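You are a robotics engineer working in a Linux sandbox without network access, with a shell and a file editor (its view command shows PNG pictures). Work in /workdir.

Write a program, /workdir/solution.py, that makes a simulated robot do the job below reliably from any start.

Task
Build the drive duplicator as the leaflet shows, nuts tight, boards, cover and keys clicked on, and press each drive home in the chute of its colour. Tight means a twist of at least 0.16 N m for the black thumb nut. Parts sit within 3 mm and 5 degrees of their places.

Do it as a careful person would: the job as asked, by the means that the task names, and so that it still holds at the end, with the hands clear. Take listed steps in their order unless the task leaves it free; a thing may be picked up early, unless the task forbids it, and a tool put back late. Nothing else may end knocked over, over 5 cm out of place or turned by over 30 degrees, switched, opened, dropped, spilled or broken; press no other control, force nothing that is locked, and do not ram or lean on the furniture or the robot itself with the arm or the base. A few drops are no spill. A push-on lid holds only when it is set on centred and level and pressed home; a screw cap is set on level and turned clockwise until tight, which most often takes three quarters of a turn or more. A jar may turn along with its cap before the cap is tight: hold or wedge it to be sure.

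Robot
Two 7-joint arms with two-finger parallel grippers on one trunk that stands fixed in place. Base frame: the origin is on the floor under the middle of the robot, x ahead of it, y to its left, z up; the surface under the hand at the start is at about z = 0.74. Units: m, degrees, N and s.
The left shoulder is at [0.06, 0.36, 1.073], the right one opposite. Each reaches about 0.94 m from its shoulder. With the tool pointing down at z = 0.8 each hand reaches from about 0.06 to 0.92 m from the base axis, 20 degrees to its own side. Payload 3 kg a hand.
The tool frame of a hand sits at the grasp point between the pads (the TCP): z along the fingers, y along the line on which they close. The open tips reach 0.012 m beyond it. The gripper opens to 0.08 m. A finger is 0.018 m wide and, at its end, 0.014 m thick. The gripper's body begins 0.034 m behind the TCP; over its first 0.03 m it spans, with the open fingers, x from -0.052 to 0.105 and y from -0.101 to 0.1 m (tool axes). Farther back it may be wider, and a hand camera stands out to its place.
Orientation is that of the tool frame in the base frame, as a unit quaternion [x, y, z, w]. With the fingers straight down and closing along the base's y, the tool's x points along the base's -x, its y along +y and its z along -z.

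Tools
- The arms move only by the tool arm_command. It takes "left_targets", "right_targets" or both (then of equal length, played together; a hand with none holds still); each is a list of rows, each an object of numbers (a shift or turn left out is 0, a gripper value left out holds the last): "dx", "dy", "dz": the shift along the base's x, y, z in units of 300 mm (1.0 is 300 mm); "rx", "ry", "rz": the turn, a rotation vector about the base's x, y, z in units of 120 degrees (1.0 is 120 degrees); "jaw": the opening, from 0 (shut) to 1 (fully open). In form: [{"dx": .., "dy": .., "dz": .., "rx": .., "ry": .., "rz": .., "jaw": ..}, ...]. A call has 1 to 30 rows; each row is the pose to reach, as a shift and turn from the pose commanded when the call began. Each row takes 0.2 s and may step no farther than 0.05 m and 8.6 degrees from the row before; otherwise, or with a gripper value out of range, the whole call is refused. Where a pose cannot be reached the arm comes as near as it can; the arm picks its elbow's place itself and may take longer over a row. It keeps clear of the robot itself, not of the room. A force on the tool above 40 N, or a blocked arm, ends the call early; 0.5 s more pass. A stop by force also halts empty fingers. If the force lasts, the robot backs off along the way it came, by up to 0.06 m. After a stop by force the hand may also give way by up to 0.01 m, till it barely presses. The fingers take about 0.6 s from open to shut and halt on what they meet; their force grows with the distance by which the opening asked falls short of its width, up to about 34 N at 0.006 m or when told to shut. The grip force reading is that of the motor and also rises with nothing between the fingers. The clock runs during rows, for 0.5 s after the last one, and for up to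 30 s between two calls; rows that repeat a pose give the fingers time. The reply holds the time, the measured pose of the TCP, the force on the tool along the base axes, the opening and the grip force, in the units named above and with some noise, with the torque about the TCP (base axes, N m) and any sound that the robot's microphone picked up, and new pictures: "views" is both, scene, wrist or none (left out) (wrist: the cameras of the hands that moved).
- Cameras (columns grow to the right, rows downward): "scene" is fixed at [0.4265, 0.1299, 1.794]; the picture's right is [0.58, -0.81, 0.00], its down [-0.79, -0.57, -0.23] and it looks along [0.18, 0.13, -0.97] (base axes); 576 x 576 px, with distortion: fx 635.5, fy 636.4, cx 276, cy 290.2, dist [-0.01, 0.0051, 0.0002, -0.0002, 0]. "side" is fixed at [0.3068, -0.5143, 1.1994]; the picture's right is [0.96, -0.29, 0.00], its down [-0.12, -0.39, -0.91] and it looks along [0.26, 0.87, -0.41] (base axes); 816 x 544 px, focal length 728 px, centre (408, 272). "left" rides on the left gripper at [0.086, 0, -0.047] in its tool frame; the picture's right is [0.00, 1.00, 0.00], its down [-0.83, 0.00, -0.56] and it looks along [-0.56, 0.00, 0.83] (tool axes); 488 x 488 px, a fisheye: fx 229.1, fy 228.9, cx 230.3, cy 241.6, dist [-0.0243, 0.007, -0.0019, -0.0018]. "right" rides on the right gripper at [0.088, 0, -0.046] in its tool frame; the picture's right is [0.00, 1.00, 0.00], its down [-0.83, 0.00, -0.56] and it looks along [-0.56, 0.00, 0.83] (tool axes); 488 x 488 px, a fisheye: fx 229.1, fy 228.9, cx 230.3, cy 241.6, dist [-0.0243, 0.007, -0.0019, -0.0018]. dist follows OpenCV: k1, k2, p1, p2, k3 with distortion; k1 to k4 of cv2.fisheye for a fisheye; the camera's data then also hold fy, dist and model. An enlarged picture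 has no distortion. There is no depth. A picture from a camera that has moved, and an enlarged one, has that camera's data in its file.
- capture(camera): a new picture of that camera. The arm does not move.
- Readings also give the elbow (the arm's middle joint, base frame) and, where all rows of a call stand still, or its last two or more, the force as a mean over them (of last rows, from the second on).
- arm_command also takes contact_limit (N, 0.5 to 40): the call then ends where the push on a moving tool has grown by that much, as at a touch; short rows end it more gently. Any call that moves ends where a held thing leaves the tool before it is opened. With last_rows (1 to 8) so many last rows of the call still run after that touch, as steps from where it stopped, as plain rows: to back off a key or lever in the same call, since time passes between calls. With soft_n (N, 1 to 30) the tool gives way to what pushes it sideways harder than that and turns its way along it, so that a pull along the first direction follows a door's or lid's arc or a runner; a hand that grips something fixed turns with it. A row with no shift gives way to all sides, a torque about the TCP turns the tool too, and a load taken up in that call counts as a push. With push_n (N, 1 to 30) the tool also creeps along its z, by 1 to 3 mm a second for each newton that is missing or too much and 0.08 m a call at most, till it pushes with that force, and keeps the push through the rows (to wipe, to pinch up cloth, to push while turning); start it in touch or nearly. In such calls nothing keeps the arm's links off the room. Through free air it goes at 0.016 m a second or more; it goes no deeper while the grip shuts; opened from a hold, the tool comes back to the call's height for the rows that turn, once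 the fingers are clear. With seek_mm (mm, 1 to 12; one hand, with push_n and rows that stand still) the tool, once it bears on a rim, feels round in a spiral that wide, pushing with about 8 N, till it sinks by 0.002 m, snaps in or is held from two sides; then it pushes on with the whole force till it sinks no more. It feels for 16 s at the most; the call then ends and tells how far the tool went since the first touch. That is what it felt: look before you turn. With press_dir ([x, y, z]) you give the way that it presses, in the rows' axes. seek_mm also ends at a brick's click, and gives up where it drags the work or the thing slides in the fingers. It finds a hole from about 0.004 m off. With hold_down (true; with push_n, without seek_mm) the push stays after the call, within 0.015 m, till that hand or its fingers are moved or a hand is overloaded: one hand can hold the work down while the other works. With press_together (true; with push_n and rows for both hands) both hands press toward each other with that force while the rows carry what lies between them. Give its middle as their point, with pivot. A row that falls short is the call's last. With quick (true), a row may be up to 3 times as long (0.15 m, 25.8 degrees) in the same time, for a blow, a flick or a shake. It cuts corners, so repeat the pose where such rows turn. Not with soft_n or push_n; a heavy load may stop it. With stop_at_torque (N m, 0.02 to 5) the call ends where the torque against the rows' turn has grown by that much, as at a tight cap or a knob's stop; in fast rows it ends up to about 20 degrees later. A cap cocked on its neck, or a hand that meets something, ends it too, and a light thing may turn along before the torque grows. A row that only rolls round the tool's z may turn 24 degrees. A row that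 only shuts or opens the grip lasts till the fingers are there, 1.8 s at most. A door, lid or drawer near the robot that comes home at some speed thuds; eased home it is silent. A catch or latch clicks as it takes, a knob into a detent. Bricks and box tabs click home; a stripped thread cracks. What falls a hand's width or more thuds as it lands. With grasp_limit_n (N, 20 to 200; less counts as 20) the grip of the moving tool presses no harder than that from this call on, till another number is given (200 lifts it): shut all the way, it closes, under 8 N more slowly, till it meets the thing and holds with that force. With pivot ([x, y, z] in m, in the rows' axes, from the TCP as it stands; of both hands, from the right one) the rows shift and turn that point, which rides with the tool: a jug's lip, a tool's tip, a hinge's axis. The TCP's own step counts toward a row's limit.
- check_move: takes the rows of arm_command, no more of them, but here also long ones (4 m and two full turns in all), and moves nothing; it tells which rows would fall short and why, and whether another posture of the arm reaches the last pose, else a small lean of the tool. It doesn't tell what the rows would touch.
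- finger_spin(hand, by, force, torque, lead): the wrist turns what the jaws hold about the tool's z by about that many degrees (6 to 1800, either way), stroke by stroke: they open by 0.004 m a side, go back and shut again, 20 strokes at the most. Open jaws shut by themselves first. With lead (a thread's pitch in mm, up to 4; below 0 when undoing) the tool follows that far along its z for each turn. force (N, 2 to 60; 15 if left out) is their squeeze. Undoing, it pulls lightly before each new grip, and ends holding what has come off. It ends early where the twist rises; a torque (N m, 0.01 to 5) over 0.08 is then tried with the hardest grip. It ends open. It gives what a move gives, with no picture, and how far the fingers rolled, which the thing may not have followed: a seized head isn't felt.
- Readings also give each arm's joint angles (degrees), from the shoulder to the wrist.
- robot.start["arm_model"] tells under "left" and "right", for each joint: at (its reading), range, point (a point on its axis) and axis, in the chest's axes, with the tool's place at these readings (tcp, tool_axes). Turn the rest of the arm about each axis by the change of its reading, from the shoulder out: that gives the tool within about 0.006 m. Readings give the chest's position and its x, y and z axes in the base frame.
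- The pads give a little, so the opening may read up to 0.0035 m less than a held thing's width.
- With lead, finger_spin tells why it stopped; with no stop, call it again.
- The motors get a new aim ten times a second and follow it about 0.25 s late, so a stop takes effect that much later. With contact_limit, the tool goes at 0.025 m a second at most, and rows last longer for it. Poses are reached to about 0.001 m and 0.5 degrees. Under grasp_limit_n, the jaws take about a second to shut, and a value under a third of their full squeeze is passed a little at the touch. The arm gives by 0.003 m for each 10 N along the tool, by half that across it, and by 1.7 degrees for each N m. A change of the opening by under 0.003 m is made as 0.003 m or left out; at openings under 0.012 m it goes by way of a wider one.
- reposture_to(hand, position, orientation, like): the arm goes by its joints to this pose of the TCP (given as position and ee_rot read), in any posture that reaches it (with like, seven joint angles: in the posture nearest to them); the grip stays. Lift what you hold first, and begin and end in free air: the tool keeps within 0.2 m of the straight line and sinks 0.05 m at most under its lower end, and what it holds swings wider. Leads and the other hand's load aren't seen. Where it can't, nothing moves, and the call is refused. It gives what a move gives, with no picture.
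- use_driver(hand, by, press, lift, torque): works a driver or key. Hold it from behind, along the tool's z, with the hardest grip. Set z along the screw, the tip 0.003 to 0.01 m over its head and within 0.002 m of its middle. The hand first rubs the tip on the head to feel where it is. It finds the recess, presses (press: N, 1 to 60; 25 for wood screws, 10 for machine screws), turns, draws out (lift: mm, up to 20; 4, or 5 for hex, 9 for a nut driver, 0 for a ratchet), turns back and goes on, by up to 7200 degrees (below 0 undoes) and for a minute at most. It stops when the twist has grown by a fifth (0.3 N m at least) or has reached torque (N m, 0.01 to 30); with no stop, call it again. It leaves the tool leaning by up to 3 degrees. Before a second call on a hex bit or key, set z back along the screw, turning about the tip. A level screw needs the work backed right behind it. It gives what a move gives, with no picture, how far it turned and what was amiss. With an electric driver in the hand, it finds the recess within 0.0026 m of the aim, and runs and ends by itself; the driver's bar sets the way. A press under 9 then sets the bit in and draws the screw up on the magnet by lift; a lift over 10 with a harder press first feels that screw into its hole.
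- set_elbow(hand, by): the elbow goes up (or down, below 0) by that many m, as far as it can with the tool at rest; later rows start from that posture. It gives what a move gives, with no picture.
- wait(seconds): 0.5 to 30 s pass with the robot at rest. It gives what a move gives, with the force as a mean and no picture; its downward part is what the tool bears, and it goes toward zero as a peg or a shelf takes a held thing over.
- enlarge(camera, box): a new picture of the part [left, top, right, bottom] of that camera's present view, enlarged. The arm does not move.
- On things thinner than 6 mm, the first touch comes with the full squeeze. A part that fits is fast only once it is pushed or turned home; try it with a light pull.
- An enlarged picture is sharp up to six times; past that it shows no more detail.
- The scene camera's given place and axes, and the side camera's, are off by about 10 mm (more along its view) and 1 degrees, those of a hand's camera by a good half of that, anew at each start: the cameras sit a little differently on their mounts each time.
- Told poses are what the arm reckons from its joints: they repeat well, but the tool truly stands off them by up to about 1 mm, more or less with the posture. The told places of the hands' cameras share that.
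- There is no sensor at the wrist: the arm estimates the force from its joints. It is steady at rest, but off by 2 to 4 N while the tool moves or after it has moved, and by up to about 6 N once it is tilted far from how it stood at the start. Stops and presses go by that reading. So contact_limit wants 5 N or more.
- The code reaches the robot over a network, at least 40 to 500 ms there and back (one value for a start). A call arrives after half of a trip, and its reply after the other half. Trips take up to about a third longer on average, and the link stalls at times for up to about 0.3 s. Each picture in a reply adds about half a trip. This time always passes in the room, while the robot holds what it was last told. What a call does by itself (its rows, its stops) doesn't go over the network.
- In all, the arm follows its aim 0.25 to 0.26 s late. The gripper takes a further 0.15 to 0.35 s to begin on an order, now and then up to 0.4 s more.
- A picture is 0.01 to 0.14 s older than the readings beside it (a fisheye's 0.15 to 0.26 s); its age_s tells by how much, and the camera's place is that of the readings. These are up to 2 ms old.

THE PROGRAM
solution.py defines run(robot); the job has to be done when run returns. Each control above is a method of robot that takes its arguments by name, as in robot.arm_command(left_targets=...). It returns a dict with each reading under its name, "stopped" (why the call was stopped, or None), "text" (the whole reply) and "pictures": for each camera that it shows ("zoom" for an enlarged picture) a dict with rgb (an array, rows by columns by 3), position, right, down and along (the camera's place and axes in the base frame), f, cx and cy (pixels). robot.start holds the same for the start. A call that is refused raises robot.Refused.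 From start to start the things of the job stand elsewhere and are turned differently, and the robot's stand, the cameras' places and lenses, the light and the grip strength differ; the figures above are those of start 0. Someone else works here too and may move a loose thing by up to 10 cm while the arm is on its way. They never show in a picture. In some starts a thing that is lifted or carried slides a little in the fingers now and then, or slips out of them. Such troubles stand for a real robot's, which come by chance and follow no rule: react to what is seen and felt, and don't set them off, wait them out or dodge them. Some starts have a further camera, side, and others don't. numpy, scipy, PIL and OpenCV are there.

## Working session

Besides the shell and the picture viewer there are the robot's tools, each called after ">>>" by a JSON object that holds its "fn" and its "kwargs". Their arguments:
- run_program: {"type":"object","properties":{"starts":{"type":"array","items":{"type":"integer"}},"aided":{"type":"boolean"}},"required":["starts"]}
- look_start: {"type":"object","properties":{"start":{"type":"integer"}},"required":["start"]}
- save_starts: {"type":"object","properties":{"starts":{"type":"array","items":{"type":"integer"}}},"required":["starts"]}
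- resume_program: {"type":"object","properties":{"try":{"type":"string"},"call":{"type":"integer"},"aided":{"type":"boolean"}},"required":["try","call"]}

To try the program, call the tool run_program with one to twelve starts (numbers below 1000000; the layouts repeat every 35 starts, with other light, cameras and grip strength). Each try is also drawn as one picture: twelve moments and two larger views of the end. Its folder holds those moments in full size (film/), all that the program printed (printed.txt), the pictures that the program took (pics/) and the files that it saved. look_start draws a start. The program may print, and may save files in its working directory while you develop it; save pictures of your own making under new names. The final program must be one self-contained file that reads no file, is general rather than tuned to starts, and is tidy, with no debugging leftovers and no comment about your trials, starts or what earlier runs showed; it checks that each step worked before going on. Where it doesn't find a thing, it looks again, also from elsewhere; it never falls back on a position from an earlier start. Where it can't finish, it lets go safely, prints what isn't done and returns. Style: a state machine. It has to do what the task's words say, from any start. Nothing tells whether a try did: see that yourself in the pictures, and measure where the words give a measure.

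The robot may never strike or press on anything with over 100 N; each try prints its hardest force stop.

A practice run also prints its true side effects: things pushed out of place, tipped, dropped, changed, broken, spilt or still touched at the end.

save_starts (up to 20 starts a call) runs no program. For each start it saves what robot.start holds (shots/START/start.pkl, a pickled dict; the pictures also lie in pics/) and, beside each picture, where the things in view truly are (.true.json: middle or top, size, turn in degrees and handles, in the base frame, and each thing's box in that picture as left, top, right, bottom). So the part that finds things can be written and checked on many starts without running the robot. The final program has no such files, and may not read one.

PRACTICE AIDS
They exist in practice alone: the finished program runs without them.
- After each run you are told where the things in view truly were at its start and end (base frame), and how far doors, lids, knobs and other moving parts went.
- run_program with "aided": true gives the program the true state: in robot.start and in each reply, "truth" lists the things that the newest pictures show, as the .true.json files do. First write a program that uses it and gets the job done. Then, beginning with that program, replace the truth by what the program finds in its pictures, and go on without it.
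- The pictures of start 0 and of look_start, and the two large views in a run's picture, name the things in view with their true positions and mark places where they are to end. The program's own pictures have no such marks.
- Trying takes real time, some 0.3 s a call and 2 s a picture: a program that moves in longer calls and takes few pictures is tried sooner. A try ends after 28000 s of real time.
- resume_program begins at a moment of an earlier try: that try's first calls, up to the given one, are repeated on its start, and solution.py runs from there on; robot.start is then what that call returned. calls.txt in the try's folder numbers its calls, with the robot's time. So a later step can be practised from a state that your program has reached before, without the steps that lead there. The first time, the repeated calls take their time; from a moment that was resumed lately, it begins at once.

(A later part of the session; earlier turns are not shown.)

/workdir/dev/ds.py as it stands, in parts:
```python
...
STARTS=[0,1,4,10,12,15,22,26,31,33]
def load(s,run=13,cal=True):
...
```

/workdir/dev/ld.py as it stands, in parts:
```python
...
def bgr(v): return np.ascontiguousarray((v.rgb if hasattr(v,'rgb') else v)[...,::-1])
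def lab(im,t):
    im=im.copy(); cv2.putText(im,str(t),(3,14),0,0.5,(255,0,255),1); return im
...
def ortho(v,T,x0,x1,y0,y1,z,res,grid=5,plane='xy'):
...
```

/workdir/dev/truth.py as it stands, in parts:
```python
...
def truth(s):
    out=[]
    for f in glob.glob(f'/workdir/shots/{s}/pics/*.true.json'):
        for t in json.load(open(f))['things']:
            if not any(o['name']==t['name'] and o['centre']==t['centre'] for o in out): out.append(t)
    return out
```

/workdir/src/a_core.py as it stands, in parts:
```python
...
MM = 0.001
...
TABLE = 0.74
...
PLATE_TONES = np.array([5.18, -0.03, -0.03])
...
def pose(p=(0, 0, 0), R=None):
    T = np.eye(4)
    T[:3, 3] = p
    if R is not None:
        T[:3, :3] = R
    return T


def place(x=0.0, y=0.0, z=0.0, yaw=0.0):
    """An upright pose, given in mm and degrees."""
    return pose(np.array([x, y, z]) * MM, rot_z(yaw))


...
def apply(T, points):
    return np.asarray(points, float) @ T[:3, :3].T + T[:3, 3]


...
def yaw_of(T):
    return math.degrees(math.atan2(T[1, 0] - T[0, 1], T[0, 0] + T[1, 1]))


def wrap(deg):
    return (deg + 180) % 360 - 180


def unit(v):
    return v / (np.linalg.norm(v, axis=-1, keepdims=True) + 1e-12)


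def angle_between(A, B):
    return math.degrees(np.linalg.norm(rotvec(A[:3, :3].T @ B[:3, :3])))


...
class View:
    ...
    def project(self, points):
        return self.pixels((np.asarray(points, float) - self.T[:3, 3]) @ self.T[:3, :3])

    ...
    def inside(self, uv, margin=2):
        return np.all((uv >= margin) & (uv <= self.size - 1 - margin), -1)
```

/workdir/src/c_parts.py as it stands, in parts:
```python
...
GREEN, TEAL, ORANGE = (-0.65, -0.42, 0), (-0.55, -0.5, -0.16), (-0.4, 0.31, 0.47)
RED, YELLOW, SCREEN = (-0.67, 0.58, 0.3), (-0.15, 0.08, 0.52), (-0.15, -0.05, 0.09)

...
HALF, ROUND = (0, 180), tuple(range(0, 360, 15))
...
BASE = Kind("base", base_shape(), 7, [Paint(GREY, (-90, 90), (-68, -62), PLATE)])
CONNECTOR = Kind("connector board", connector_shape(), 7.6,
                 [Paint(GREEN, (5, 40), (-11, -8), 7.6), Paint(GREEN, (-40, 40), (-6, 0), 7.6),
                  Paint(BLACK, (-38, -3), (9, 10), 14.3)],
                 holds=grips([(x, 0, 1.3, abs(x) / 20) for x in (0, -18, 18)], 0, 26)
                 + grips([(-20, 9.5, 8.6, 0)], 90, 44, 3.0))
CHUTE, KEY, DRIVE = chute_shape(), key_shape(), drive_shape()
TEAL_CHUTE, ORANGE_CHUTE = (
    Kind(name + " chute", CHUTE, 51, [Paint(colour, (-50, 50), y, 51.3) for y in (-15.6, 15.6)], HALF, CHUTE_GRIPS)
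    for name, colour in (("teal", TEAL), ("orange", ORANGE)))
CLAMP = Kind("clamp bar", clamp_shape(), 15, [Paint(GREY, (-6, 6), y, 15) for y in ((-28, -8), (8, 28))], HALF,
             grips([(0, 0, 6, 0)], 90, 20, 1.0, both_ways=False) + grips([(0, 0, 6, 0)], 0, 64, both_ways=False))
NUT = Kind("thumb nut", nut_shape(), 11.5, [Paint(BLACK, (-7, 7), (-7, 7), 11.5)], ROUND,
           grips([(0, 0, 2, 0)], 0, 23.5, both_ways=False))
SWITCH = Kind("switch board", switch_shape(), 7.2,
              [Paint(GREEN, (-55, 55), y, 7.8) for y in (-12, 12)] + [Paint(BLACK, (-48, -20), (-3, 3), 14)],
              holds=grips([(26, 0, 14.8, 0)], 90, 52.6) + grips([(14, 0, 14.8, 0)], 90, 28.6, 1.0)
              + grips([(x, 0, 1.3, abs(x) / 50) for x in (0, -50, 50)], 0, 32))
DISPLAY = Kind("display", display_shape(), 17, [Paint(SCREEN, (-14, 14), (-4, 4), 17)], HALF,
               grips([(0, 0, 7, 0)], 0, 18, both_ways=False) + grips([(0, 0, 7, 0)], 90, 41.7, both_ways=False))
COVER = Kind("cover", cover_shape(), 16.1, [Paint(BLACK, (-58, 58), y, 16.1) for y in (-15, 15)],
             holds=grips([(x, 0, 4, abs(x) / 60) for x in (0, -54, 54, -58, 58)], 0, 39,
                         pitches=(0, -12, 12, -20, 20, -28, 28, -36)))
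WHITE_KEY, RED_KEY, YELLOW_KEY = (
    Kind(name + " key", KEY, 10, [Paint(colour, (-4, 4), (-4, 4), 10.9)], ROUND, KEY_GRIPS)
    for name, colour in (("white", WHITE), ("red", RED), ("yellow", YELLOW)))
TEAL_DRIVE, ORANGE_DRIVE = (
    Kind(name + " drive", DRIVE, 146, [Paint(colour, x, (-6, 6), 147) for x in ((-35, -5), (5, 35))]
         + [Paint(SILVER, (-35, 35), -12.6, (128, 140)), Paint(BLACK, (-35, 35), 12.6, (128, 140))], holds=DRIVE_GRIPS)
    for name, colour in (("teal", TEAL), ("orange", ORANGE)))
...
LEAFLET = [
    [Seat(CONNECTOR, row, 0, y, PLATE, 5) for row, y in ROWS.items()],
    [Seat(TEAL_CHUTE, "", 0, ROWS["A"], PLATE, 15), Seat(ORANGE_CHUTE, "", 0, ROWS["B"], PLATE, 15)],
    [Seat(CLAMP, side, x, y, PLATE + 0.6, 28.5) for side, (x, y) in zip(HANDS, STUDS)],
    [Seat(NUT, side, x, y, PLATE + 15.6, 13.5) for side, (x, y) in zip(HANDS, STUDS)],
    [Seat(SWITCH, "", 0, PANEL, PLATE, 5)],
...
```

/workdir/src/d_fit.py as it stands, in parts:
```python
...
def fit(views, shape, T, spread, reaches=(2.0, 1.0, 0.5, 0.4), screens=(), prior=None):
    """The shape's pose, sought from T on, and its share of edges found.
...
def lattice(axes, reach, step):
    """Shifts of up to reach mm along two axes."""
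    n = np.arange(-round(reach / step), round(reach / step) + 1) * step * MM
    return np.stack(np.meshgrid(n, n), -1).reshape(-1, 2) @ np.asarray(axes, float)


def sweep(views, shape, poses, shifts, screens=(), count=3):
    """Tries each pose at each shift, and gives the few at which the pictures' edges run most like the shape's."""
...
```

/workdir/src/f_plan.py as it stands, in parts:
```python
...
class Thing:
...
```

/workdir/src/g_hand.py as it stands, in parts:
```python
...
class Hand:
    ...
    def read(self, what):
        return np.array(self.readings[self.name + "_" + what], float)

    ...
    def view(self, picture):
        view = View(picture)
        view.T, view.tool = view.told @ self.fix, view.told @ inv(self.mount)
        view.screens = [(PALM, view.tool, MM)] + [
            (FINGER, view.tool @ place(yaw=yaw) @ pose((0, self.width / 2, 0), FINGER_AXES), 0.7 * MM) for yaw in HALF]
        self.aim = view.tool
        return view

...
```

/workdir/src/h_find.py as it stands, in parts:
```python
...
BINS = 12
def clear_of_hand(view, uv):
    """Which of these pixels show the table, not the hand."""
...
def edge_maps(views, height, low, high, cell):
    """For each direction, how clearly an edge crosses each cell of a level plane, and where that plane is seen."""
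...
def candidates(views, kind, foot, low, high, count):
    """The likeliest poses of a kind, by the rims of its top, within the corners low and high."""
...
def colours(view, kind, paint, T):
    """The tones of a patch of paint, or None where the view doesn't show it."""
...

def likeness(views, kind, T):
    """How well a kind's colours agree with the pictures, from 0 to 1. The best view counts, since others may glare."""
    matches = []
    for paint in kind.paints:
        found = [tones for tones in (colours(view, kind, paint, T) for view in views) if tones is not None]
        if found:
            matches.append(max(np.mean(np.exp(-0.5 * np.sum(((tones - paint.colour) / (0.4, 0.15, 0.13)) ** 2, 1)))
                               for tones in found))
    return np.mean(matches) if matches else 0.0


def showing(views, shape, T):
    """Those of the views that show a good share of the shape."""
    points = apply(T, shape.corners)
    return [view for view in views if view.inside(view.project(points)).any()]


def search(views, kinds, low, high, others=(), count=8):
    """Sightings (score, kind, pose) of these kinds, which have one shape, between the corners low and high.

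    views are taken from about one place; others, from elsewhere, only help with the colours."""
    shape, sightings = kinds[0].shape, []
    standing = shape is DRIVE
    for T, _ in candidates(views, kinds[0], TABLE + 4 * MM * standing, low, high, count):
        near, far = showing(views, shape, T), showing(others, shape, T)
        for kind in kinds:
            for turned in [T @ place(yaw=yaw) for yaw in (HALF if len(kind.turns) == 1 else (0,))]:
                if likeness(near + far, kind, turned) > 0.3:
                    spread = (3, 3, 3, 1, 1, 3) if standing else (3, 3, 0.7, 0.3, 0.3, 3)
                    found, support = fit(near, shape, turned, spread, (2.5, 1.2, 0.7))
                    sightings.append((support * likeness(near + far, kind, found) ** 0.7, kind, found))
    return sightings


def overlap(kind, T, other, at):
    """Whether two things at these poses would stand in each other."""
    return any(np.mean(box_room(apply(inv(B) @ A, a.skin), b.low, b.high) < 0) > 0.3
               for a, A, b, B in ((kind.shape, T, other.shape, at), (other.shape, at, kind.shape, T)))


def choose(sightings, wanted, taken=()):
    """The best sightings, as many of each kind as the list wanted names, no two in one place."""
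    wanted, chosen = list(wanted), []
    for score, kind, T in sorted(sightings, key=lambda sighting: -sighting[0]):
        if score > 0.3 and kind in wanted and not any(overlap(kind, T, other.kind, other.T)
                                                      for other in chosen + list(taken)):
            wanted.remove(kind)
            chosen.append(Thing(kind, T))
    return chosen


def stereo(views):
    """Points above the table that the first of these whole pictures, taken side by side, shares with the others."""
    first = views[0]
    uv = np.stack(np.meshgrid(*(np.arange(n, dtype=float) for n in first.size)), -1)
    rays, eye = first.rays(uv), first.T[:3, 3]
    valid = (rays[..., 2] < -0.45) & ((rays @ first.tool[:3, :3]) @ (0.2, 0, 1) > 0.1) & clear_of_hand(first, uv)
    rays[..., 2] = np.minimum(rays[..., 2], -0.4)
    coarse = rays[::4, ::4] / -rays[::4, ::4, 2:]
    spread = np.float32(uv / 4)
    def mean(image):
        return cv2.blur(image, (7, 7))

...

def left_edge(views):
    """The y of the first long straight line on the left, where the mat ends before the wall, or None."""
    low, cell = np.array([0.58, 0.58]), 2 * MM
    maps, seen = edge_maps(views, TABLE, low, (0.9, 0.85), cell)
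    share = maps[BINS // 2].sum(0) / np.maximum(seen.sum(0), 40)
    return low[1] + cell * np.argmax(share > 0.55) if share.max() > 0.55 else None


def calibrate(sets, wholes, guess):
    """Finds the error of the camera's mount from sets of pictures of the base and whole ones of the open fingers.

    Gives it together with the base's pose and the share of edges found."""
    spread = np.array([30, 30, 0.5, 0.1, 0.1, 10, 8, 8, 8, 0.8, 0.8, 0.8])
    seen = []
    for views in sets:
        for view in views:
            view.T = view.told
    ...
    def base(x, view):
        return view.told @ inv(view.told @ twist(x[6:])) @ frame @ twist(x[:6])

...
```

```bash
cd /workdir && cat dev/hooks.py dev/ld.py dev/ds.py dev/build.py dev/t10.py dev/feas.py dev/truth.py; cat dev/e7.py dev/e8.py
```

```text
import pickle, time, os
NAMES={'duplicator base':BASE,'orange drive chute':ORANGE_CHUTE,'teal drive chute':TEAL_CHUTE,'clamp bar':CLAMP,'connector board':CONNECTOR,'target drive':ORANGE_DRIVE,'source drive':TEAL_DRIVE,'black thumb nut':NUT,'switch board':SWITCH,'display module':DISPLAY,'switch cover':COVER,'white key cap':WHITE_KEY,'red key cap':RED_KEY,'yellow key cap':YELLOW_KEY}
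def things_of(tr): return [Thing(NAMES[t['name']],pose([*t['centre'][:2],t['foot_top_z'][0]],rot_z(t['yaw']))) for t in tr if t['name'] in NAMES]
class DEV:
    n=0; calls=0; tag='x'; truth={}; log=open('log.txt','w'); t0=time.time(); seen=[]; keep=True
def note(*a):
    print(*[np.round(x,2) if isinstance(x,np.ndarray) else ('%.2f'%x if isinstance(x,float) else x) for x in a],file=DEV.log,flush=True)
def extra(r):
    return ' | '.join(l for l in r['text'].split('\n') if l.strip() and not l.startswith(('left_','right_','chest','clock','left joints','right joints','stops so','hardest','stopped in')))
_call=Hand.call
def call(self,control,**a):
    try: r=_call(self,control,**a)
    except Trouble as e:
        note('   REFUSED',control,str(e)[:200]); raise
    DEV.calls+=1
    if 'truth' in r: DEV.seen=r['truth']
    if control not in('enlarge','capture','wait'):
        o={k:v for k,v in a.items() if k not in('hand','position','orientation','like') and 'targets' not in k}
        note('   #%d %.1f %s %s'%(DEV.calls,r['clock'],self.name[0],control[:4]),o or '',np.round(self.pose[:3,3]*1000,1),'F',np.round(self.read('ft_force'),1),'w%.1f'%(self.width*1000),'g%.0f'%self.read('gripper_force'),extra(r)[:400])
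    return r
Hand.call=call
_view=Hand.view
def view(self,picture):
    v=_view(self,picture); v.n=DEV.n
    if DEV.keep:
        pic=dict(picture); pic['rgb']=cv2.imencode('.webp',np.ascontiguousarray(pic['rgb']),[cv2.IMWRITE_WEBP_QUALITY,101 if DEV.keep=='exact' else 97])[1]
        pickle.dump(dict(tag=DEV.tag,cam=self.name,pic=pic,fix=self.fix,tool=v.tool,w=self.width,truth=DEV.seen,screens=[(s is PALM,T,g) for s,T,g in v.screens]),open('p%03d_%s.pkl'%(DEV.n,DEV.tag),'wb'))
    DEV.n+=1
    return v
Hand.view=view
import sys,glob,pickle
sys.path.insert(0,'/workdir/dev')
for _p in sorted(glob.glob('/workdir/src/*.py')):
    exec(compile(open(_p).read(),_p,'exec'))
from mont import mont
np.set_printoptions(precision=3,suppress=True,linewidth=170)
def recs(run,pat='*',start='*'):
    out=[]
    for f in sorted(glob.glob(f'/workdir/runs/{int(run):03d}_start{start}/p[0-9]*_{pat}.pkl')):
        r=pickle.load(open(f,'rb'))
        if r['pic']['rgb'].ndim<3: r['pic']['rgb']=cv2.imdecode(r['pic']['rgb'],1)
        r['v']=View(r['pic'])
        if 'fix' in r: r['v'].T=r['v'].told@r['fix']; r['v'].tool=r['tool']; r['v'].screens=[(PALM if a else FINGER,T,g) for a,T,g in r['screens']]
        r['tag']=r['tag']; r['n']=int(f.split('/')[-1][1:].split('_')[0]); out.append(r)
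    return out
def bgr(v): return np.ascontiguousarray((v.rgb if hasattr(v,'rgb') else v)[...,::-1])
def lab(im,t):
    im=im.copy(); cv2.putText(im,str(t),(3,14),0,0.5,(255,0,255),1); return im
def draw(v,items,im=None,match=False):
    im=bgr(v).copy() if im is None else im
    for shape,T,*scr in items:
        o=Outline(v,shape,T,scr[0] if scr else (),most=3000)
        if len(o.index)<1: continue
        o.match(max(2,0.5*o.scale))
        for u,f,t in zip(o.uv,o.offset,o.trust):
            ok=abs(f)<0.7+0.25*o.scale and t>0.3
            x,y=int(round(u[0])),int(round(u[1]))
            im[y:y+1,x:x+1]=(255,0,255) if ok else (0,255,255)
    return im
def ortho(v,T,x0,x1,y0,y1,z,res,grid=5,plane='xy'):
    xs=np.arange(x0,x1,res);ys=np.arange(y1,y0,-res);X,Y=np.meshgrid(xs,ys);Z=np.full(X.shape,z)
    G=np.stack({'xy':[X,Y,Z],'xz':[X,Z,Y],'yz':[Z,X,Y]}[plane],-1)*MM
    uv=v.project(apply(T,G)).astype(np.float32)
    im=cv2.remap(bgr(v),uv[...,0],uv[...,1],cv2.INTER_CUBIC)
    im=(255*(im/255.)**0.75).astype(np.uint8)
    if grid:
        for x in np.arange(math.ceil(x0/grid)*grid,x1,grid):
            for y in np.arange(math.ceil(y0/grid)*grid,y1,grid):
                cv2.drawMarker(im,(int(round((x-x0)/res)),int(round((y1-y)/res))),(255,0,255),cv2.MARKER_CROSS,3)
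            if x%(2*grid)==0: cv2.putText(im,'%g'%x,(int((x-x0)/res)-8,im.shape[0]-3),0,0.4,(255,0,255),1)
        for y in np.arange(math.ceil(y0/grid)*grid,y1,grid): cv2.putText(im,'%g'%y,(0,int((y1-y)/res)+4),0,0.4,(255,0,255),1)
    return im
def truthpose(r,name,k=0):
    t=[t for t in r['truth'] if t['name']==name][k]
    return pose([*t['centre'][:2],t['foot_top_z'][0]],rot_z(t['yaw']))
exec(open('/workdir/dev/ld.py').read())
from truth import truth
import time,os
NAMES={'duplicator base':BASE,'orange drive chute':ORANGE_CHUTE,'teal drive chute':TEAL_CHUTE,'clamp bar':CLAMP,'connector board':CONNECTOR,'target drive':ORANGE_DRIVE,'source drive':TEAL_DRIVE,'black thumb nut':NUT,'switch board':SWITCH,'display module':DISPLAY,'switch cover':COVER,'white key cap':WHITE_KEY,'red key cap':RED_KEY,'yellow key cap':YELLOW_KEY}
def things_of(tr): return [Thing(NAMES[t['name']],pose([*t['centre'][:2],t['foot_top_z'][0]],rot_z(t['yaw']))) for t in tr if t['name'] in NAMES]
STARTS=[0,1,4,10,12,15,22,26,31,33]
def load(s,run=13,cal=True):
    R=recs(run,'*',s); tr=[]
    for r in R:
        for t in r['truth']:
            if not any(o['name']==t['name'] and np.abs(np.subtract(o['centre'],t['centre'])).max()<0.004 for o in tr): tr.append(t)
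    f=f'/workdir/dev/cal_{run}_{s}.pkl'
    if cal and os.path.exists(f):
        F=pickle.load(open(f,'rb'))
        for r in R: r['v'].T=r['v'].told@F[r['cam']]
    st={}
    for r in R: st.setdefault(r['tag'],[]).append(r['v'])
    return st,things_of(tr),tr
import sys,glob
parts=sorted(glob.glob('/workdir/src/*.py'))
if len(sys.argv)>1:
    parts=parts+['/workdir/dev/hooks.py']+[a for a in sys.argv[1:] if a.endswith('.py')]
open('/workdir/solution.py','w').write('\n\n'.join(open(p).read().strip('\n')+'\n' for p in parts))
exec(open('/workdir/dev/ds.py').read())
GROUPS=[[BASE],[CONNECTOR],[TEAL_CHUTE,ORANGE_CHUTE],[CLAMP],[NUT],[SWITCH],[DISPLAY],[COVER],[WHITE_KEY,RED_KEY,YELLOW_KEY],[TEAL_DRIVE,ORANGE_DRIVE]]
WANT=[BASE]+[s.kind for g in LEAFLET for s in g]
tab={k:[] for k in WANT}; OUT={}
for s in STARTS:
    st,th,tr=load(s); t0=time.time(); S=[]
    Z={k:st[k][1:5]+st[k][6:] for k in ('overl0','overl1','overr0','overr1')}
    for k,vs in Z.items():
        for g in GROUPS: S+=search(vs,g,(0.28,-0.32),(1.0,0.66),[v for j in Z if j!=k for v in Z[j]])
    ch=choose(S,WANT); OUT[s]=[(t.kind.name,t.T) for t in ch]
    def same(kind,T,t):
        return t.kind is kind and np.linalg.norm(T[:2,3]-t.T[:2,3])<0.005 and (kind.round or min(abs(wrap(yaw_of(T)-yaw_of(t.T)+y)) for y in kind.turns)<6)
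    th+=[t for t in ch if t.kind is YELLOW_KEY]
    for kind in tab:
        good=[max([sc for sc,k,T in S if same(k,T,t)]+[0]) for t in th if t.kind is kind]
        bad=max([(sc,np.linalg.norm(T[:2,3]-t.T[:2,3])<0.005) for t in th if t.kind is kind for sc,k,T in S if k is kind and not any(same(k,T,t) for t in th)]+[(0,0)])
        tab[kind].append('%.0f/%.0f%s'%(100*min(good+[9]),100*bad[0],'f' if bad[1] else ''))
    print(s,'%.0fs'%(time.time()-t0),len(ch),[t.kind.name for t in ch if not any(same(t.kind,t.T,u) for u in th)],left_edge(Z['overl0']+Z['overl1']),end='; ',flush=True)
print()
for k in tab: print('%-16s'%k.name,' '.join('%-7s'%x for x in tab[k]))
pickle.dump(OUT,open('/workdir/dev/found13.pkl','wb'))
exec(open('/workdir/dev/ld.py').read())
from truth import truth
import time
NAMES={'duplicator base':BASE,'orange drive chute':ORANGE_CHUTE,'teal drive chute':TEAL_CHUTE,'clamp bar':CLAMP,'connector board':CONNECTOR,'target drive':ORANGE_DRIVE,'source drive':TEAL_DRIVE,'black thumb nut':NUT,'switch board':SWITCH,'display module':DISPLAY,'switch cover':COVER,'white key cap':WHITE_KEY,'red key cap':RED_KEY,'yellow key cap':YELLOW_KEY}
def things_of(tr): return [Thing(NAMES[t['name']],pose([*t['centre'][:2],t['foot_top_z'][0]],rot_z(t['yaw']))) for t in tr if t['name'] in NAMES]
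def best(arm,kind,T,obs,gap,rise,own):
    poses=[T@place(yaw=t)@g.T for g in kind.grips for t in kind.turns]
    q,c=pose_costs(arm,poses,rise); q=q.reshape(len(kind.grips),-1,7); c=c.reshape(len(kind.grips),-1); out=[]
    for g,qs,cs in zip(kind.grips,q,c):
        b=np.inf
        for i in np.argsort(cs):
            if cs[i]>=b: break
            b=min(b,cs[i]+room_cost(arm,qs[i],obs,min(0.08,g.width+gap),rise))
        out.append(b)
    return np.array(out),c.min(1)
if __name__=='__main__':
  for s in map(int,sys.argv[1:]):
    st=pickle.load(open(f'/workdir/shots/{s}/start.pkl','rb')); arms={h:Arm(h,st) for h in HANDS}
    th=things_of(truth(s)); base=[t for t in th if t.kind is BASE][0]; line=[];t0=time.time()
    for grp in LEAFLET:
        seats=list(grp)
        while seats:
            res=[];why={}
            obs=Obstacles(np.vstack([apply(t.T,t.kind.shape.skin) for t in th]),0.74,0.72)
            for seat in seats:
                for t in th:
                    if t.kind is seat.kind and not t.seat:
                        o2=Obstacles(np.vstack([apply(u.T,u.kind.shape.skin) for u in th if u is not t]),0.74,0.72)
                        for h in HANDS:
                            a,ar=best(arms[h],t.kind,t.T,obs,0.008,0.05,t); b,br=best(arms[h],t.kind,shifted(base.T@seat.T,seat.early*UP),o2,0.003,seat.entry+0.02,t)
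                            c=a+b+[g.cost for g in t.kind.grips]; i=c.argmin(); res.append((c[i],h,seat,t,t.kind.grips[i])); why[seat,t,h]='%s:%d/%d,%d/%d'%(h[0],np.isfinite(a).sum(),np.isfinite(ar).sum(),np.isfinite(b).sum(),np.isfinite(br).sum())
            if not res: break
            c,h,seat,t,g=min(res,key=lambda r:r[0])
            if np.isfinite(c): line.append('%s %s%.0f/w%d p%d'%(seat.kind.name[:2]+seat.kind.name.split()[-1][:2],h[0],c,g.width*1e3,g.pitch))
            else: line.append('\n   !!%s %s %s\n  '%(seat.name,t.T[:2,3],[why[seat,t,h] for h in HANDS]))
            t.seat=seat;t.T=base.T@seat.T;seats.remove(seat)
    print(s,'%.0fs'%(time.time()-t0),' | '.join(line),flush=True)
import json,glob,os
def truth(s):
    out=[]
    for f in glob.glob(f'/workdir/shots/{s}/pics/*.true.json'):
        for t in json.load(open(f))['things']:
            if not any(o['name']==t['name'] and o['centre']==t['centre'] for o in out): out.append(t)
    return out
def run(robot):
    cell=Cell(robot); DEV.keep='exact'
    allt=list(robot.start['truth'])
    for h in cell.hands:
        for k,spot in enumerate(STATIONS[h.name]):
            DEV.tag='over%s%d'%(h.name[0],k)
            cell.overview(h,spot)
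    cell.base=[t for t in things_of(allt) if t.kind is BASE][0]
    for h in cell.hands[::-1]:
        DEV.tag='orbit'+h.name[0]
        cell.orbit(h)
    print('done',DEV.n,cell.hands[0].readings['clock'],time.time()-DEV.t0)
def run(robot):
    cell=Cell(robot); h=cell.hands[0]
    for x,z in ((0.6,0.95),(0.4,1.2)):
        h.swing(h.arm.solve(pose((x,0.38,z),DOWN))[0][0])
        st=h.move(pose((x,0.7,z),DOWN),contact_limit=7)
        print(x,z,'wall at',h.pose[1,3]+0.102,bool(st),h.read('ft_force'))
        h.move(pose((x,0.38,z),DOWN))
```

View /workdir/start0/pics/000_scene.png

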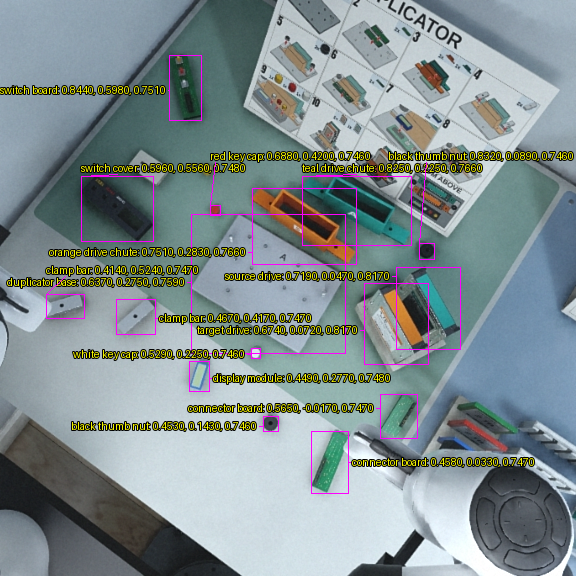

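```bash
cd /workdir
cat > dev/t14.py <<'EOF'
exec(open('/workdir/dev/ds.py').read())
F=pickle.load(open('/workdir/dev/found13.pkl','rb'))
print(sorted({round(t['foot_top_z'][0],4) for s in range(35) for t in truth(s) if 'base' in t['name']}))
for s in STARTS:
    st,th,tr=load(s); base=[t for t in th if t.kind is BASE][0]
    th+=[Thing(YELLOW_KEY,T) for n,T in F[s] if n=='yellow key']
    line=[]
    for h in 'lr':
        vs=[v for k in st if k.startswith('over'+h) for v in st[k] if not v.model]
        g=np.median(np.vstack([c for c in (colours(v,BASE,BASE.paints[0],base.T) for v in st['orbit'+h]) if c is not None]),0)+PLATE_TONES
        for v in vs: v.grey=g
        line.append(str(g.round(2)))
        for kind in (YELLOW_KEY,WHITE_KEY,DISPLAY):
            for t in th:
                if t.kind is kind:
                    c=[c for c in (colours(v,kind,kind.paints[0],t.T) for v in vs) if c is not None]
                    if c: line.append(kind.name[0]+str(np.median(np.vstack(c),0).round(2)))
    print(s,' '.join(line))
EOF
python3 dev/t14.py
```

```text
[0.74]
0 [ 5.16 -0.03 -0.03] y[-0.35  0.11  0.67] w[0.31 0.02 0.03] d[ 0.06 -0.04  0.08] [ 5.08 -0.03 -0.05] y[-0.37  0.12  0.6 ] w[0.3  0.02 0.03] d[ 0.07 -0.04  0.08]
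1 [ 5.22 -0.03 -0.03] y[-0.27  0.11  0.59] w[0.07 0.01 0.02] d[-0.16 -0.05  0.09] [ 5.14 -0.03 -0.03] y[-0.22  0.12  0.71] w[0.05 0.01 0.02] d[-0.12 -0.05  0.08]
4 [ 5.3  -0.01  0.01] y[-0.19  0.09  0.46] w[-0.34 -0.    0.02] d[-0.22 -0.05  0.11] [ 5.1  -0.05 -0.03] y[-0.2   0.11  0.61] w[-0.07  0.01  0.02] d[-0.17 -0.05  0.1 ]
10 [ 5.15 -0.03 -0.02] y[-0.13  0.11  0.53] w[0.17 0.02 0.02] d[-0.16 -0.05  0.1 ] [ 5.15 -0.03 -0.04] y[-0.13  0.11  0.59] w[0.17 0.01 0.03] d[-0.13 -0.05  0.08]
12 [ 5.29 -0.04 -0.05] y[-0.27  0.11  0.6 ] w[0.18 0.01 0.02] d[-0.07 -0.03  0.07] [ 5.18 -0.02 -0.03] y[-0.23  0.09  0.46] w[0.2  0.02 0.03] d[-0.08 -0.05  0.08]
15 [ 5.2  -0.03 -0.03] y[-0.16  0.09  0.43] w[0.14 0.01 0.02] d[-0.49 -0.08  0.11] [ 5.22 -0.01 -0.01] y[-0.25  0.1   0.66] w[0.1  0.01 0.02] d[-0.39 -0.07  0.  ]
22 [ 5.18 -0.03 -0.02] y[0.07 0.1  0.41] w[0.24 0.02 0.03] d[-0.2  -0.06  0.08] [ 5.3  -0.05 -0.05] y[-0.12  0.1   0.55] w[0.18 0.02 0.03] d[-0.31 -0.07  0.07]
26 [ 5.22  0.   -0.  ] y[-0.    0.08  0.44] w[0.15 0.01 0.02] d[-0.18 -0.05  0.1 ] [ 5.14 -0.03 -0.02] y[-0.14  0.1   0.61] w[0.07 0.01 0.02] d[-0.25 -0.05  0.08]
31 [ 5.19 -0.02 -0.01] y[-0.27  0.1   0.55] w[0.12 0.02 0.02] d[-0.01 -0.02  0.07] [ 5.14 -0.01  0.  ] y[-0.21  0.11  0.56] w[0.16 0.02 0.03] d[-0.11 -0.05  0.11]
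33 [ 5.05 -0.07 -0.06] y[0.03 0.1  0.44] w[0.24 0.02 0.03] d[-0.16 -0.06  0.1 ] [ 4.9  -0.04 -0.05] y[0.03 0.11 0.63] w[0.31 0.02 0.03] d[-0.03 -0.05  0.07]
```

```bash
cd /workdir && python3 - <<'EOF'
import re
p='src/h_find.py'; s=open(p).read()
a=s.index('def likeness'); b=s.index('def overlap')
s=s[:a]+'''def likeness(views, kind, T):
    """How well a kind's colours agree with the pictures, from 0 to 1. The best view counts, since others may glare."""
    matches = []
    for paint in kind.paints:
        found = [tones for tones in (colours(view, kind, paint, T) for view in views) if tones is not None]
        leeway = (0.4, 0.12, 0.1) + np.abs(paint.colour) * (0, 0.15, 0.25)
        if found:
            matches.append(max(np.mean(np.exp(-0.5 * np.sum(((tones - paint.colour) / leeway) ** 2, 1)))
                               for tones in found))
    return np.mean(matches) if matches else 0.0


def showing(views, shape, T):
    """Those of the views that show some of the shape."""
    points = apply(T, np.vstack([shape.corners, shape.middle]))
    return [view for view in views if view.inside(view.project(points)).any()]


def alike(kind, A, B, distance=4 * MM, angle=6):
    """Whether two poses are about the same for a thing of this kind."""
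    return np.linalg.norm(A[:3, 3] - B[:3, 3]) < distance and (
        kind.round or min(angle_between(A @ place(yaw=turn), B) for turn in kind.turns) < angle)


def appraise(sets, kind, T):
    """How well the sets of pictures, each taken from one place, bear out a kind near the pose T; and its pose."""
    shape, fits = kind.shape, []
    spread = (3, 3, 3, 1, 1, 3) if shape is DRIVE else (3, 3, 0.7, 0.3, 0.3, 3)
    for views in sorted(sets, key=lambda views: np.linalg.norm(views[0].T[:3, 3] - T[:3, 3]))[:3]:
        views = showing(views, shape, T)
        if any(clear_of_hand(view, view.project(apply(T, [shape.middle])))[0] for view in views):
            rough, = sweep(views, shape, [T], lattice(np.eye(3)[:2], 4, 1))
            found, support = fit(views, shape, rough, spread, (1.5, 1.0, 0.7))
            fits.append((support * likeness(views, kind, found) ** 0.7, found))
    if not fits:
        return 0.0, T
    fits.sort(key=lambda found: -found[0])
    return np.mean([score for score, _ in fits[:2]]), fits[0][1]


def search(sets, kinds, low, high, count=6):
    """Sightings (score, kind, pose) of these kinds, which have one shape, between the corners low and high."""
    shape, sightings, tried = kinds[0].shape, [], []
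    everywhere = [view for views in sets for view in views]
    for views in sets:
        below, reach = views[0].T[:2, 3], 0.75 * (views[0].T[2, 3] - TABLE)
        near, far = np.maximum(low, below - reach), np.minimum(high, below + reach)
        if np.any(far - near < 0.02):
            continue
        for T, _ in candidates(views, kinds[0], TABLE + 4 * MM * (shape is DRIVE), near, far, count):
            if any(alike(kinds[0], T, other, 2 * MM, 2) for other in tried):
                continue
            tried.append(T)
            for kind in kinds:
                for turned in [T @ place(yaw=yaw) for yaw in (HALF if len(kind.turns) == 1 else (0,))]:
                    if likeness(showing(everywhere, shape, T), kind, turned) > 0.3:
                        score, found = appraise(sets, kind, turned)
                        sightings.append((score, kind, found))
    return sightings


'''+s[b:]
a=s.index('def choose'); b=s.index('def stereo')
s=s[:a]+'''def choose(sightings, wanted, taken=()):
    """The best sightings, as many of each kind as the list wanted names. Small things give way to large ones."""
    wanted, chosen = list(wanted), []
    for score, kind, T in sorted(sightings, key=lambda s: -s[0] - 2 * np.ptp(s[1].shape.corners, axis=0).max()):
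        if score > 0.3 and kind in wanted and not any(overlap(kind, T, other.kind, other.T)
                                                      for other in chosen + list(taken)):
            wanted.remove(kind)
            chosen.append(Thing(kind, T))
    return chosen


'''+s[b:]
a=s.index('def left_edge'); b=s.index('def calibrate')
s=s[:a]+'''def left_edge(wholes):
    """The y of the first long straight line on the left, where the mat ends before the wall, or None."""
    low, cell = np.array([0.62, 0.46]), 2 * MM
    maps, seen = edge_maps(wholes, TABLE, low, (0.9, 0.8), cell)
    share = maps[BINS // 2].sum(0) / np.maximum(seen.sum(0), 40)
    return low[1] + cell * np.argmax(share > 0.75) if share.max() > 0.75 else None


'''+s[b:]
open(p,'w').write(s)
p='src/c_parts.py'; s=open(p).read()
s=s.replace("(-0.15, 0.08, 0.52), (-0.15, -0.05, 0.09)","(-0.17, 0.1, 0.55), (-0.17, -0.05, 0.09)")
open(p,'w').write(s)
EOF
cat > dev/t10.py <<'EOF'
exec(open('/workdir/dev/ds.py').read())
GROUPS=[[BASE],[CONNECTOR],[TEAL_CHUTE,ORANGE_CHUTE],[CLAMP],[NUT],[SWITCH],[DISPLAY],[COVER],[WHITE_KEY,RED_KEY,YELLOW_KEY],[TEAL_DRIVE,ORANGE_DRIVE]]
WANT=[BASE]+[s.kind for g in LEAFLET for s in g]
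tab={k:[] for k in WANT}; OUT={}
for s in STARTS:
    st,th,tr=load(s); t0=time.time(); S=[]
    Z=[st[k][1:5] for k in ('overl0','overl1','overr0','overr1')]
    for g in GROUPS: S+=search(Z,g,(0.28,-0.32),(1.0,0.66))
    ch=choose(S,WANT); OUT[s]=[(t.kind.name,t.T) for t in ch]
    def same(kind,T,t):
        return t.kind is kind and np.linalg.norm(T[:2,3]-t.T[:2,3])<0.007 and (kind.round or min(abs(wrap(yaw_of(T)-yaw_of(t.T)+y)) for y in kind.turns)<6)
    th+=[t for t in ch if t.kind is YELLOW_KEY]
    for kind in tab:
        good=[max([sc for sc,k,T in S if same(k,T,t)]+[0]) for t in th if t.kind is kind]
        bad=max([(sc,np.linalg.norm(T[:2,3]-t.T[:2,3])<0.007) for t in th if t.kind is kind for sc,k,T in S if k is kind and not any(same(k,T,t) for t in th)]+[(0,0)])
        tab[kind].append('%.0f/%.0f%s'%(100*min(good+[9]),100*bad[0],'f' if bad[1] else ''))
    print(s,'%.0fs'%(time.time()-t0),len(ch),[t.kind.name for t in ch if not any(same(t.kind,t.T,u) for u in th)],left_edge([v for k in ('overl0','overl1') for v in st[k] if v.model]),end='; ',flush=True)
print()
for k in tab: print('%-16s'%k.name,' '.join('%-7s'%x for x in tab[k]))
pickle.dump(OUT,open('/workdir/dev/found13.pkl','wb'))
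EOF
python3 dev/t10.py
```

```text
0 21s 16 [] 0.67; 1 20s 16 [] 0.516; 4 21s 17 ['orange drive'] 0.52; 10 19s 17 [] 0.5660000000000001; 12 20s 16 [] 0.516; 15 20s 14 [] 0.516; 22 18s 15 ['orange drive'] 0.5660000000000001; 26 22s 17 ['orange drive', 'clamp bar'] 0.5680000000000001; 31 21s 15 ['teal drive', 'clamp bar'] 0.516; 33 20s 16 [] 0.62; 
base             72/23   76/30   67/26   74/19   73/26f  61/26   61/23   69/19f  69/23   70/27  
connector board  37/27   20/30f  35/19   33/23f  11/23f  29/21f  21/29f  46/24f  11/20   25/29  
teal chute       67/19   66/0    53/0    59/0    68/5    66/0    63/38   56/0    63/0    61/16  
orange chute     72/41   63/5    48/27   55/13   58/39   62/27   48/26   56/41   58/31   53/10  
clamp bar        84/52   68/27   62/48   65/53   65/41   76/51   71/45   45/46   40/49   57/27  
thumb nut        67/26   71/30   39/27   55/26   54/34   73/11   51/16   53/33   61/17   73/29  
switch board     0/18    62/39f  53/33f  53/39f  53/35f  54/37f  61/40f  45/30f  54/39f  67/42f 
display          62/38   57/35   55/37   54/32   55/33   55/39   57/41   55/34   65/39   63/39  
cover            65/48f  44/32f  53/43f  52/42f  54/42f  0/19    42/32f  55/41f  69/54   64/49f 
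white key        78/37   83/37   56/45   75/33   71/42   76/44   72/57   87/43   75/42   76/35  
red key          77/24   63/8    45/8    45/23   47/8    77/0    29/23   52/10   72/0    76/22  
yellow key       68/27   34/22   42/39   31/25   44/16   60/21   43/25   39/0    53/0    37/18  
teal drive       61/54f  59/57f  50/49f  53/48f  48/43f  25/24f  61/52f  64/57f  50/55f  59/57f 
orange drive     66/44f  35/34f  48/50f  51/41f  49/48f  65/62f  56/63f  41/42f  57/52f  73/63f 
```

```bash
cd /workdir && cat > dev/t15.py <<'EOF'
exec(open('/workdir/dev/ds.py').read())
ims=[]
for s,kind,k in ((12,CONNECTOR,None),(31,CONNECTOR,None),(15,COVER,0),(15,TEAL_DRIVE,0),(22,RED_KEY,0)):
    st,th,tr=load(s)
    Z=[st[k][1:5] for k in ('overl0','overl1','overr0','overr1')]
    ts=[t for t in th if t.kind is kind]
    t=min(ts,key=lambda t:appraise(Z,kind,t.T)[0]); T=t.T
    for views in sorted(Z, key=lambda views: np.linalg.norm(views[0].T[:3, 3] - T[:3, 3]))[:3]:
        vs=showing(views,kind.shape,T)
        if not vs: ims.append(np.zeros((150,200,3),np.uint8)); continue
        r,=sweep(vs,kind.shape,[T],lattice(np.eye(3)[:2],4,1)); f,sup=fit(vs,kind.shape,r,(3,3,.7,.3,.3,3),(1.5,1,.7))
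        v=min(vs,key=lambda v:np.abs(v.project(apply(T,kind.shape.middle))-v.size/2).max())
        c=v.project(apply(T,[0,0,kind.top])); im=cv2.getRectSubPix(bgr(v),(200,150),tuple(map(float,c)))
        ims.append(lab(im,'%d %.2f %.2f'%(s,sup,likeness(vs,kind,f))))
    print(s,kind.name,T[:3,3])
cv2.imwrite('/workdir/v/a.png',np.hstack([np.vstack(ims[i:i+3]) for i in range(0,15,3)]))
EOF
python3 dev/t15.py
```

```text
12 connector board [ 0.401 -0.037  0.74 ]
31 connector board [ 0.532 -0.113  0.74 ]
15 cover [0.922 0.412 0.74 ]
15 teal drive [ 0.767 -0.145  0.744]
22 red key [0.416 0.308 0.74 ]
```

View /workdir/v/a.png

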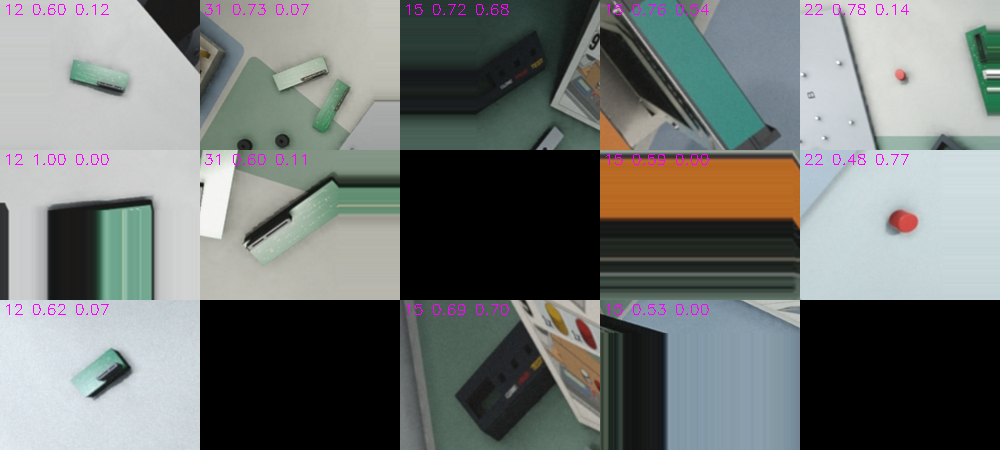

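```bash
cd /workdir && cat > dev/t16.py <<'EOF'
exec(open('/workdir/dev/ds.py').read())
st,th,tr=load(12)
for k in ('overl0','overr0','orbitl'):
    for v in st[k][:6]: print(k,v.size,v.f,v.c,v.model,v.T[:3,3],v.T[:3,2])
EOF
python3 dev/t16.py
```

```text
overl0 [488 488] [229.1 228.9] [230.3 241.6] fisheye [0.499 0.419 1.137] [ 0.332  0.004 -0.943]
overl0 [488 488] [219.3 219.3] [470.2 470.2] None [0.499 0.419 1.137] [ 0.332  0.004 -0.943]
overl0 [488 488] [576.7 576.7] [456.6 284. ] None [0.499 0.419 1.137] [ 0.332  0.004 -0.943]
overl0 [488 488] [218.9 218.9] [ 18.3 469.3] None [0.499 0.419 1.137] [ 0.332  0.004 -0.943]
overl0 [488 488] [577.5 577.5] [ 32.8 283.9] None [0.499 0.419 1.137] [ 0.332  0.004 -0.943]
overl0 [488 488] [229.1 228.9] [230.3 241.6] fisheye [0.499 0.375 1.137] [ 0.332  0.005 -0.943]
overr0 [488 488] [229.1 228.9] [230.3 241.6] fisheye [ 0.502 -0.022  1.138] [ 0.255  0.221 -0.941]
overr0 [488 488] [219.4 219.4] [470.3 470.3] None [ 0.502 -0.022  1.138] [ 0.255  0.221 -0.941]
overr0 [488 488] [577.5 577.5] [456.5 280.5] None [ 0.502 -0.022  1.138] [ 0.255  0.221 -0.941]
overr0 [488 488] [219. 219.] [ 18.2 469.5] None [ 0.502 -0.022  1.138] [ 0.255  0.221 -0.941]
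overr0 [488 488] [578.3 578.3] [ 33.  280.6] None [ 0.502 -0.022  1.138] [ 0.255  0.221 -0.941]
overr0 [488 488] [229.1 228.9] [230.3 241.6] fisheye [ 0.531 -0.055  1.139] [ 0.255  0.221 -0.941]
orbitl [488 488] [389.1 389.1] [256.3 410.5] None [ 0.754 -0.074  1.038] [-0.487  0.402 -0.776]
orbitl [488 488] [420.6 420.6] [247.6 392.1] None [0.656 0.009 1.066] [-0.234  0.082 -0.969]
orbitl [488 488] [449.7 449.7] [247.7 391.9] None [0.656 0.01  1.067] [-0.041 -0.239 -0.97 ]
orbitl [488 488] [435.5 435.5] [223.9 404.5] None [0.633 0.138 1.038] [ 0.111 -0.621 -0.776]
orbitl [488 488] [455.1 455.1] [247.8 395.5] None [0.655 0.01  1.067] [ 0.038  0.243 -0.969]
orbitl [488 488] [380.3 380.3] [250.5 403. ] None [ 0.59  -0.102  1.039] [ 0.311  0.548 -0.776]
```

```bash
cd /workdir && cat > dev/t17.py <<'EOF'
exec(open('/workdir/dev/ds.py').read())
ims=[]
for s in (0,4,12,26,31):
    st,th,tr=load(s)
    Z=[st[k][1:5] for k in ('overl0','overl1','overr0','overr1')]
    for kind in (TEAL_DRIVE,ORANGE_DRIVE):
        t=[t for t in th if t.kind is kind][0]; T=t.T
        f=max((fit(showing(vs,DRIVE,T),DRIVE,sweep(showing(vs,DRIVE,T),DRIVE,[T],lattice(np.eye(3)[:2],6,1))[0],(3,3,3,1,1,3),(1.5,1,.7)) for vs in Z[2:]),key=lambda f:f[1])[0]
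        col=[]
        for side in (-1,1):
            p=apply(f,np.array([0,side*12.5,130])*MM)
            c=[(unit(v.T[:3,3]-p)@f[:3,1]*side,i,v) for i,v in enumerate(v for k in st for v in st[k]) if not v.model and v.inside(v.project(p),30)]
            c=[x for x in c if x[0]<0.8]
            d,_,v=max(c) if c else (0,0,None)
            col.append(lab(ortho(v,f,-55,55,100,150,side*12.5,1,0,'xz'),'%.2f'%d) if d>0.1 else np.zeros((50,110,3),np.uint8))
        ims.append(np.vstack(col))
cv2.imwrite('/workdir/v/a.png',np.hstack(ims))
EOF
python3 dev/t17.py
```

```text
(no output)
```

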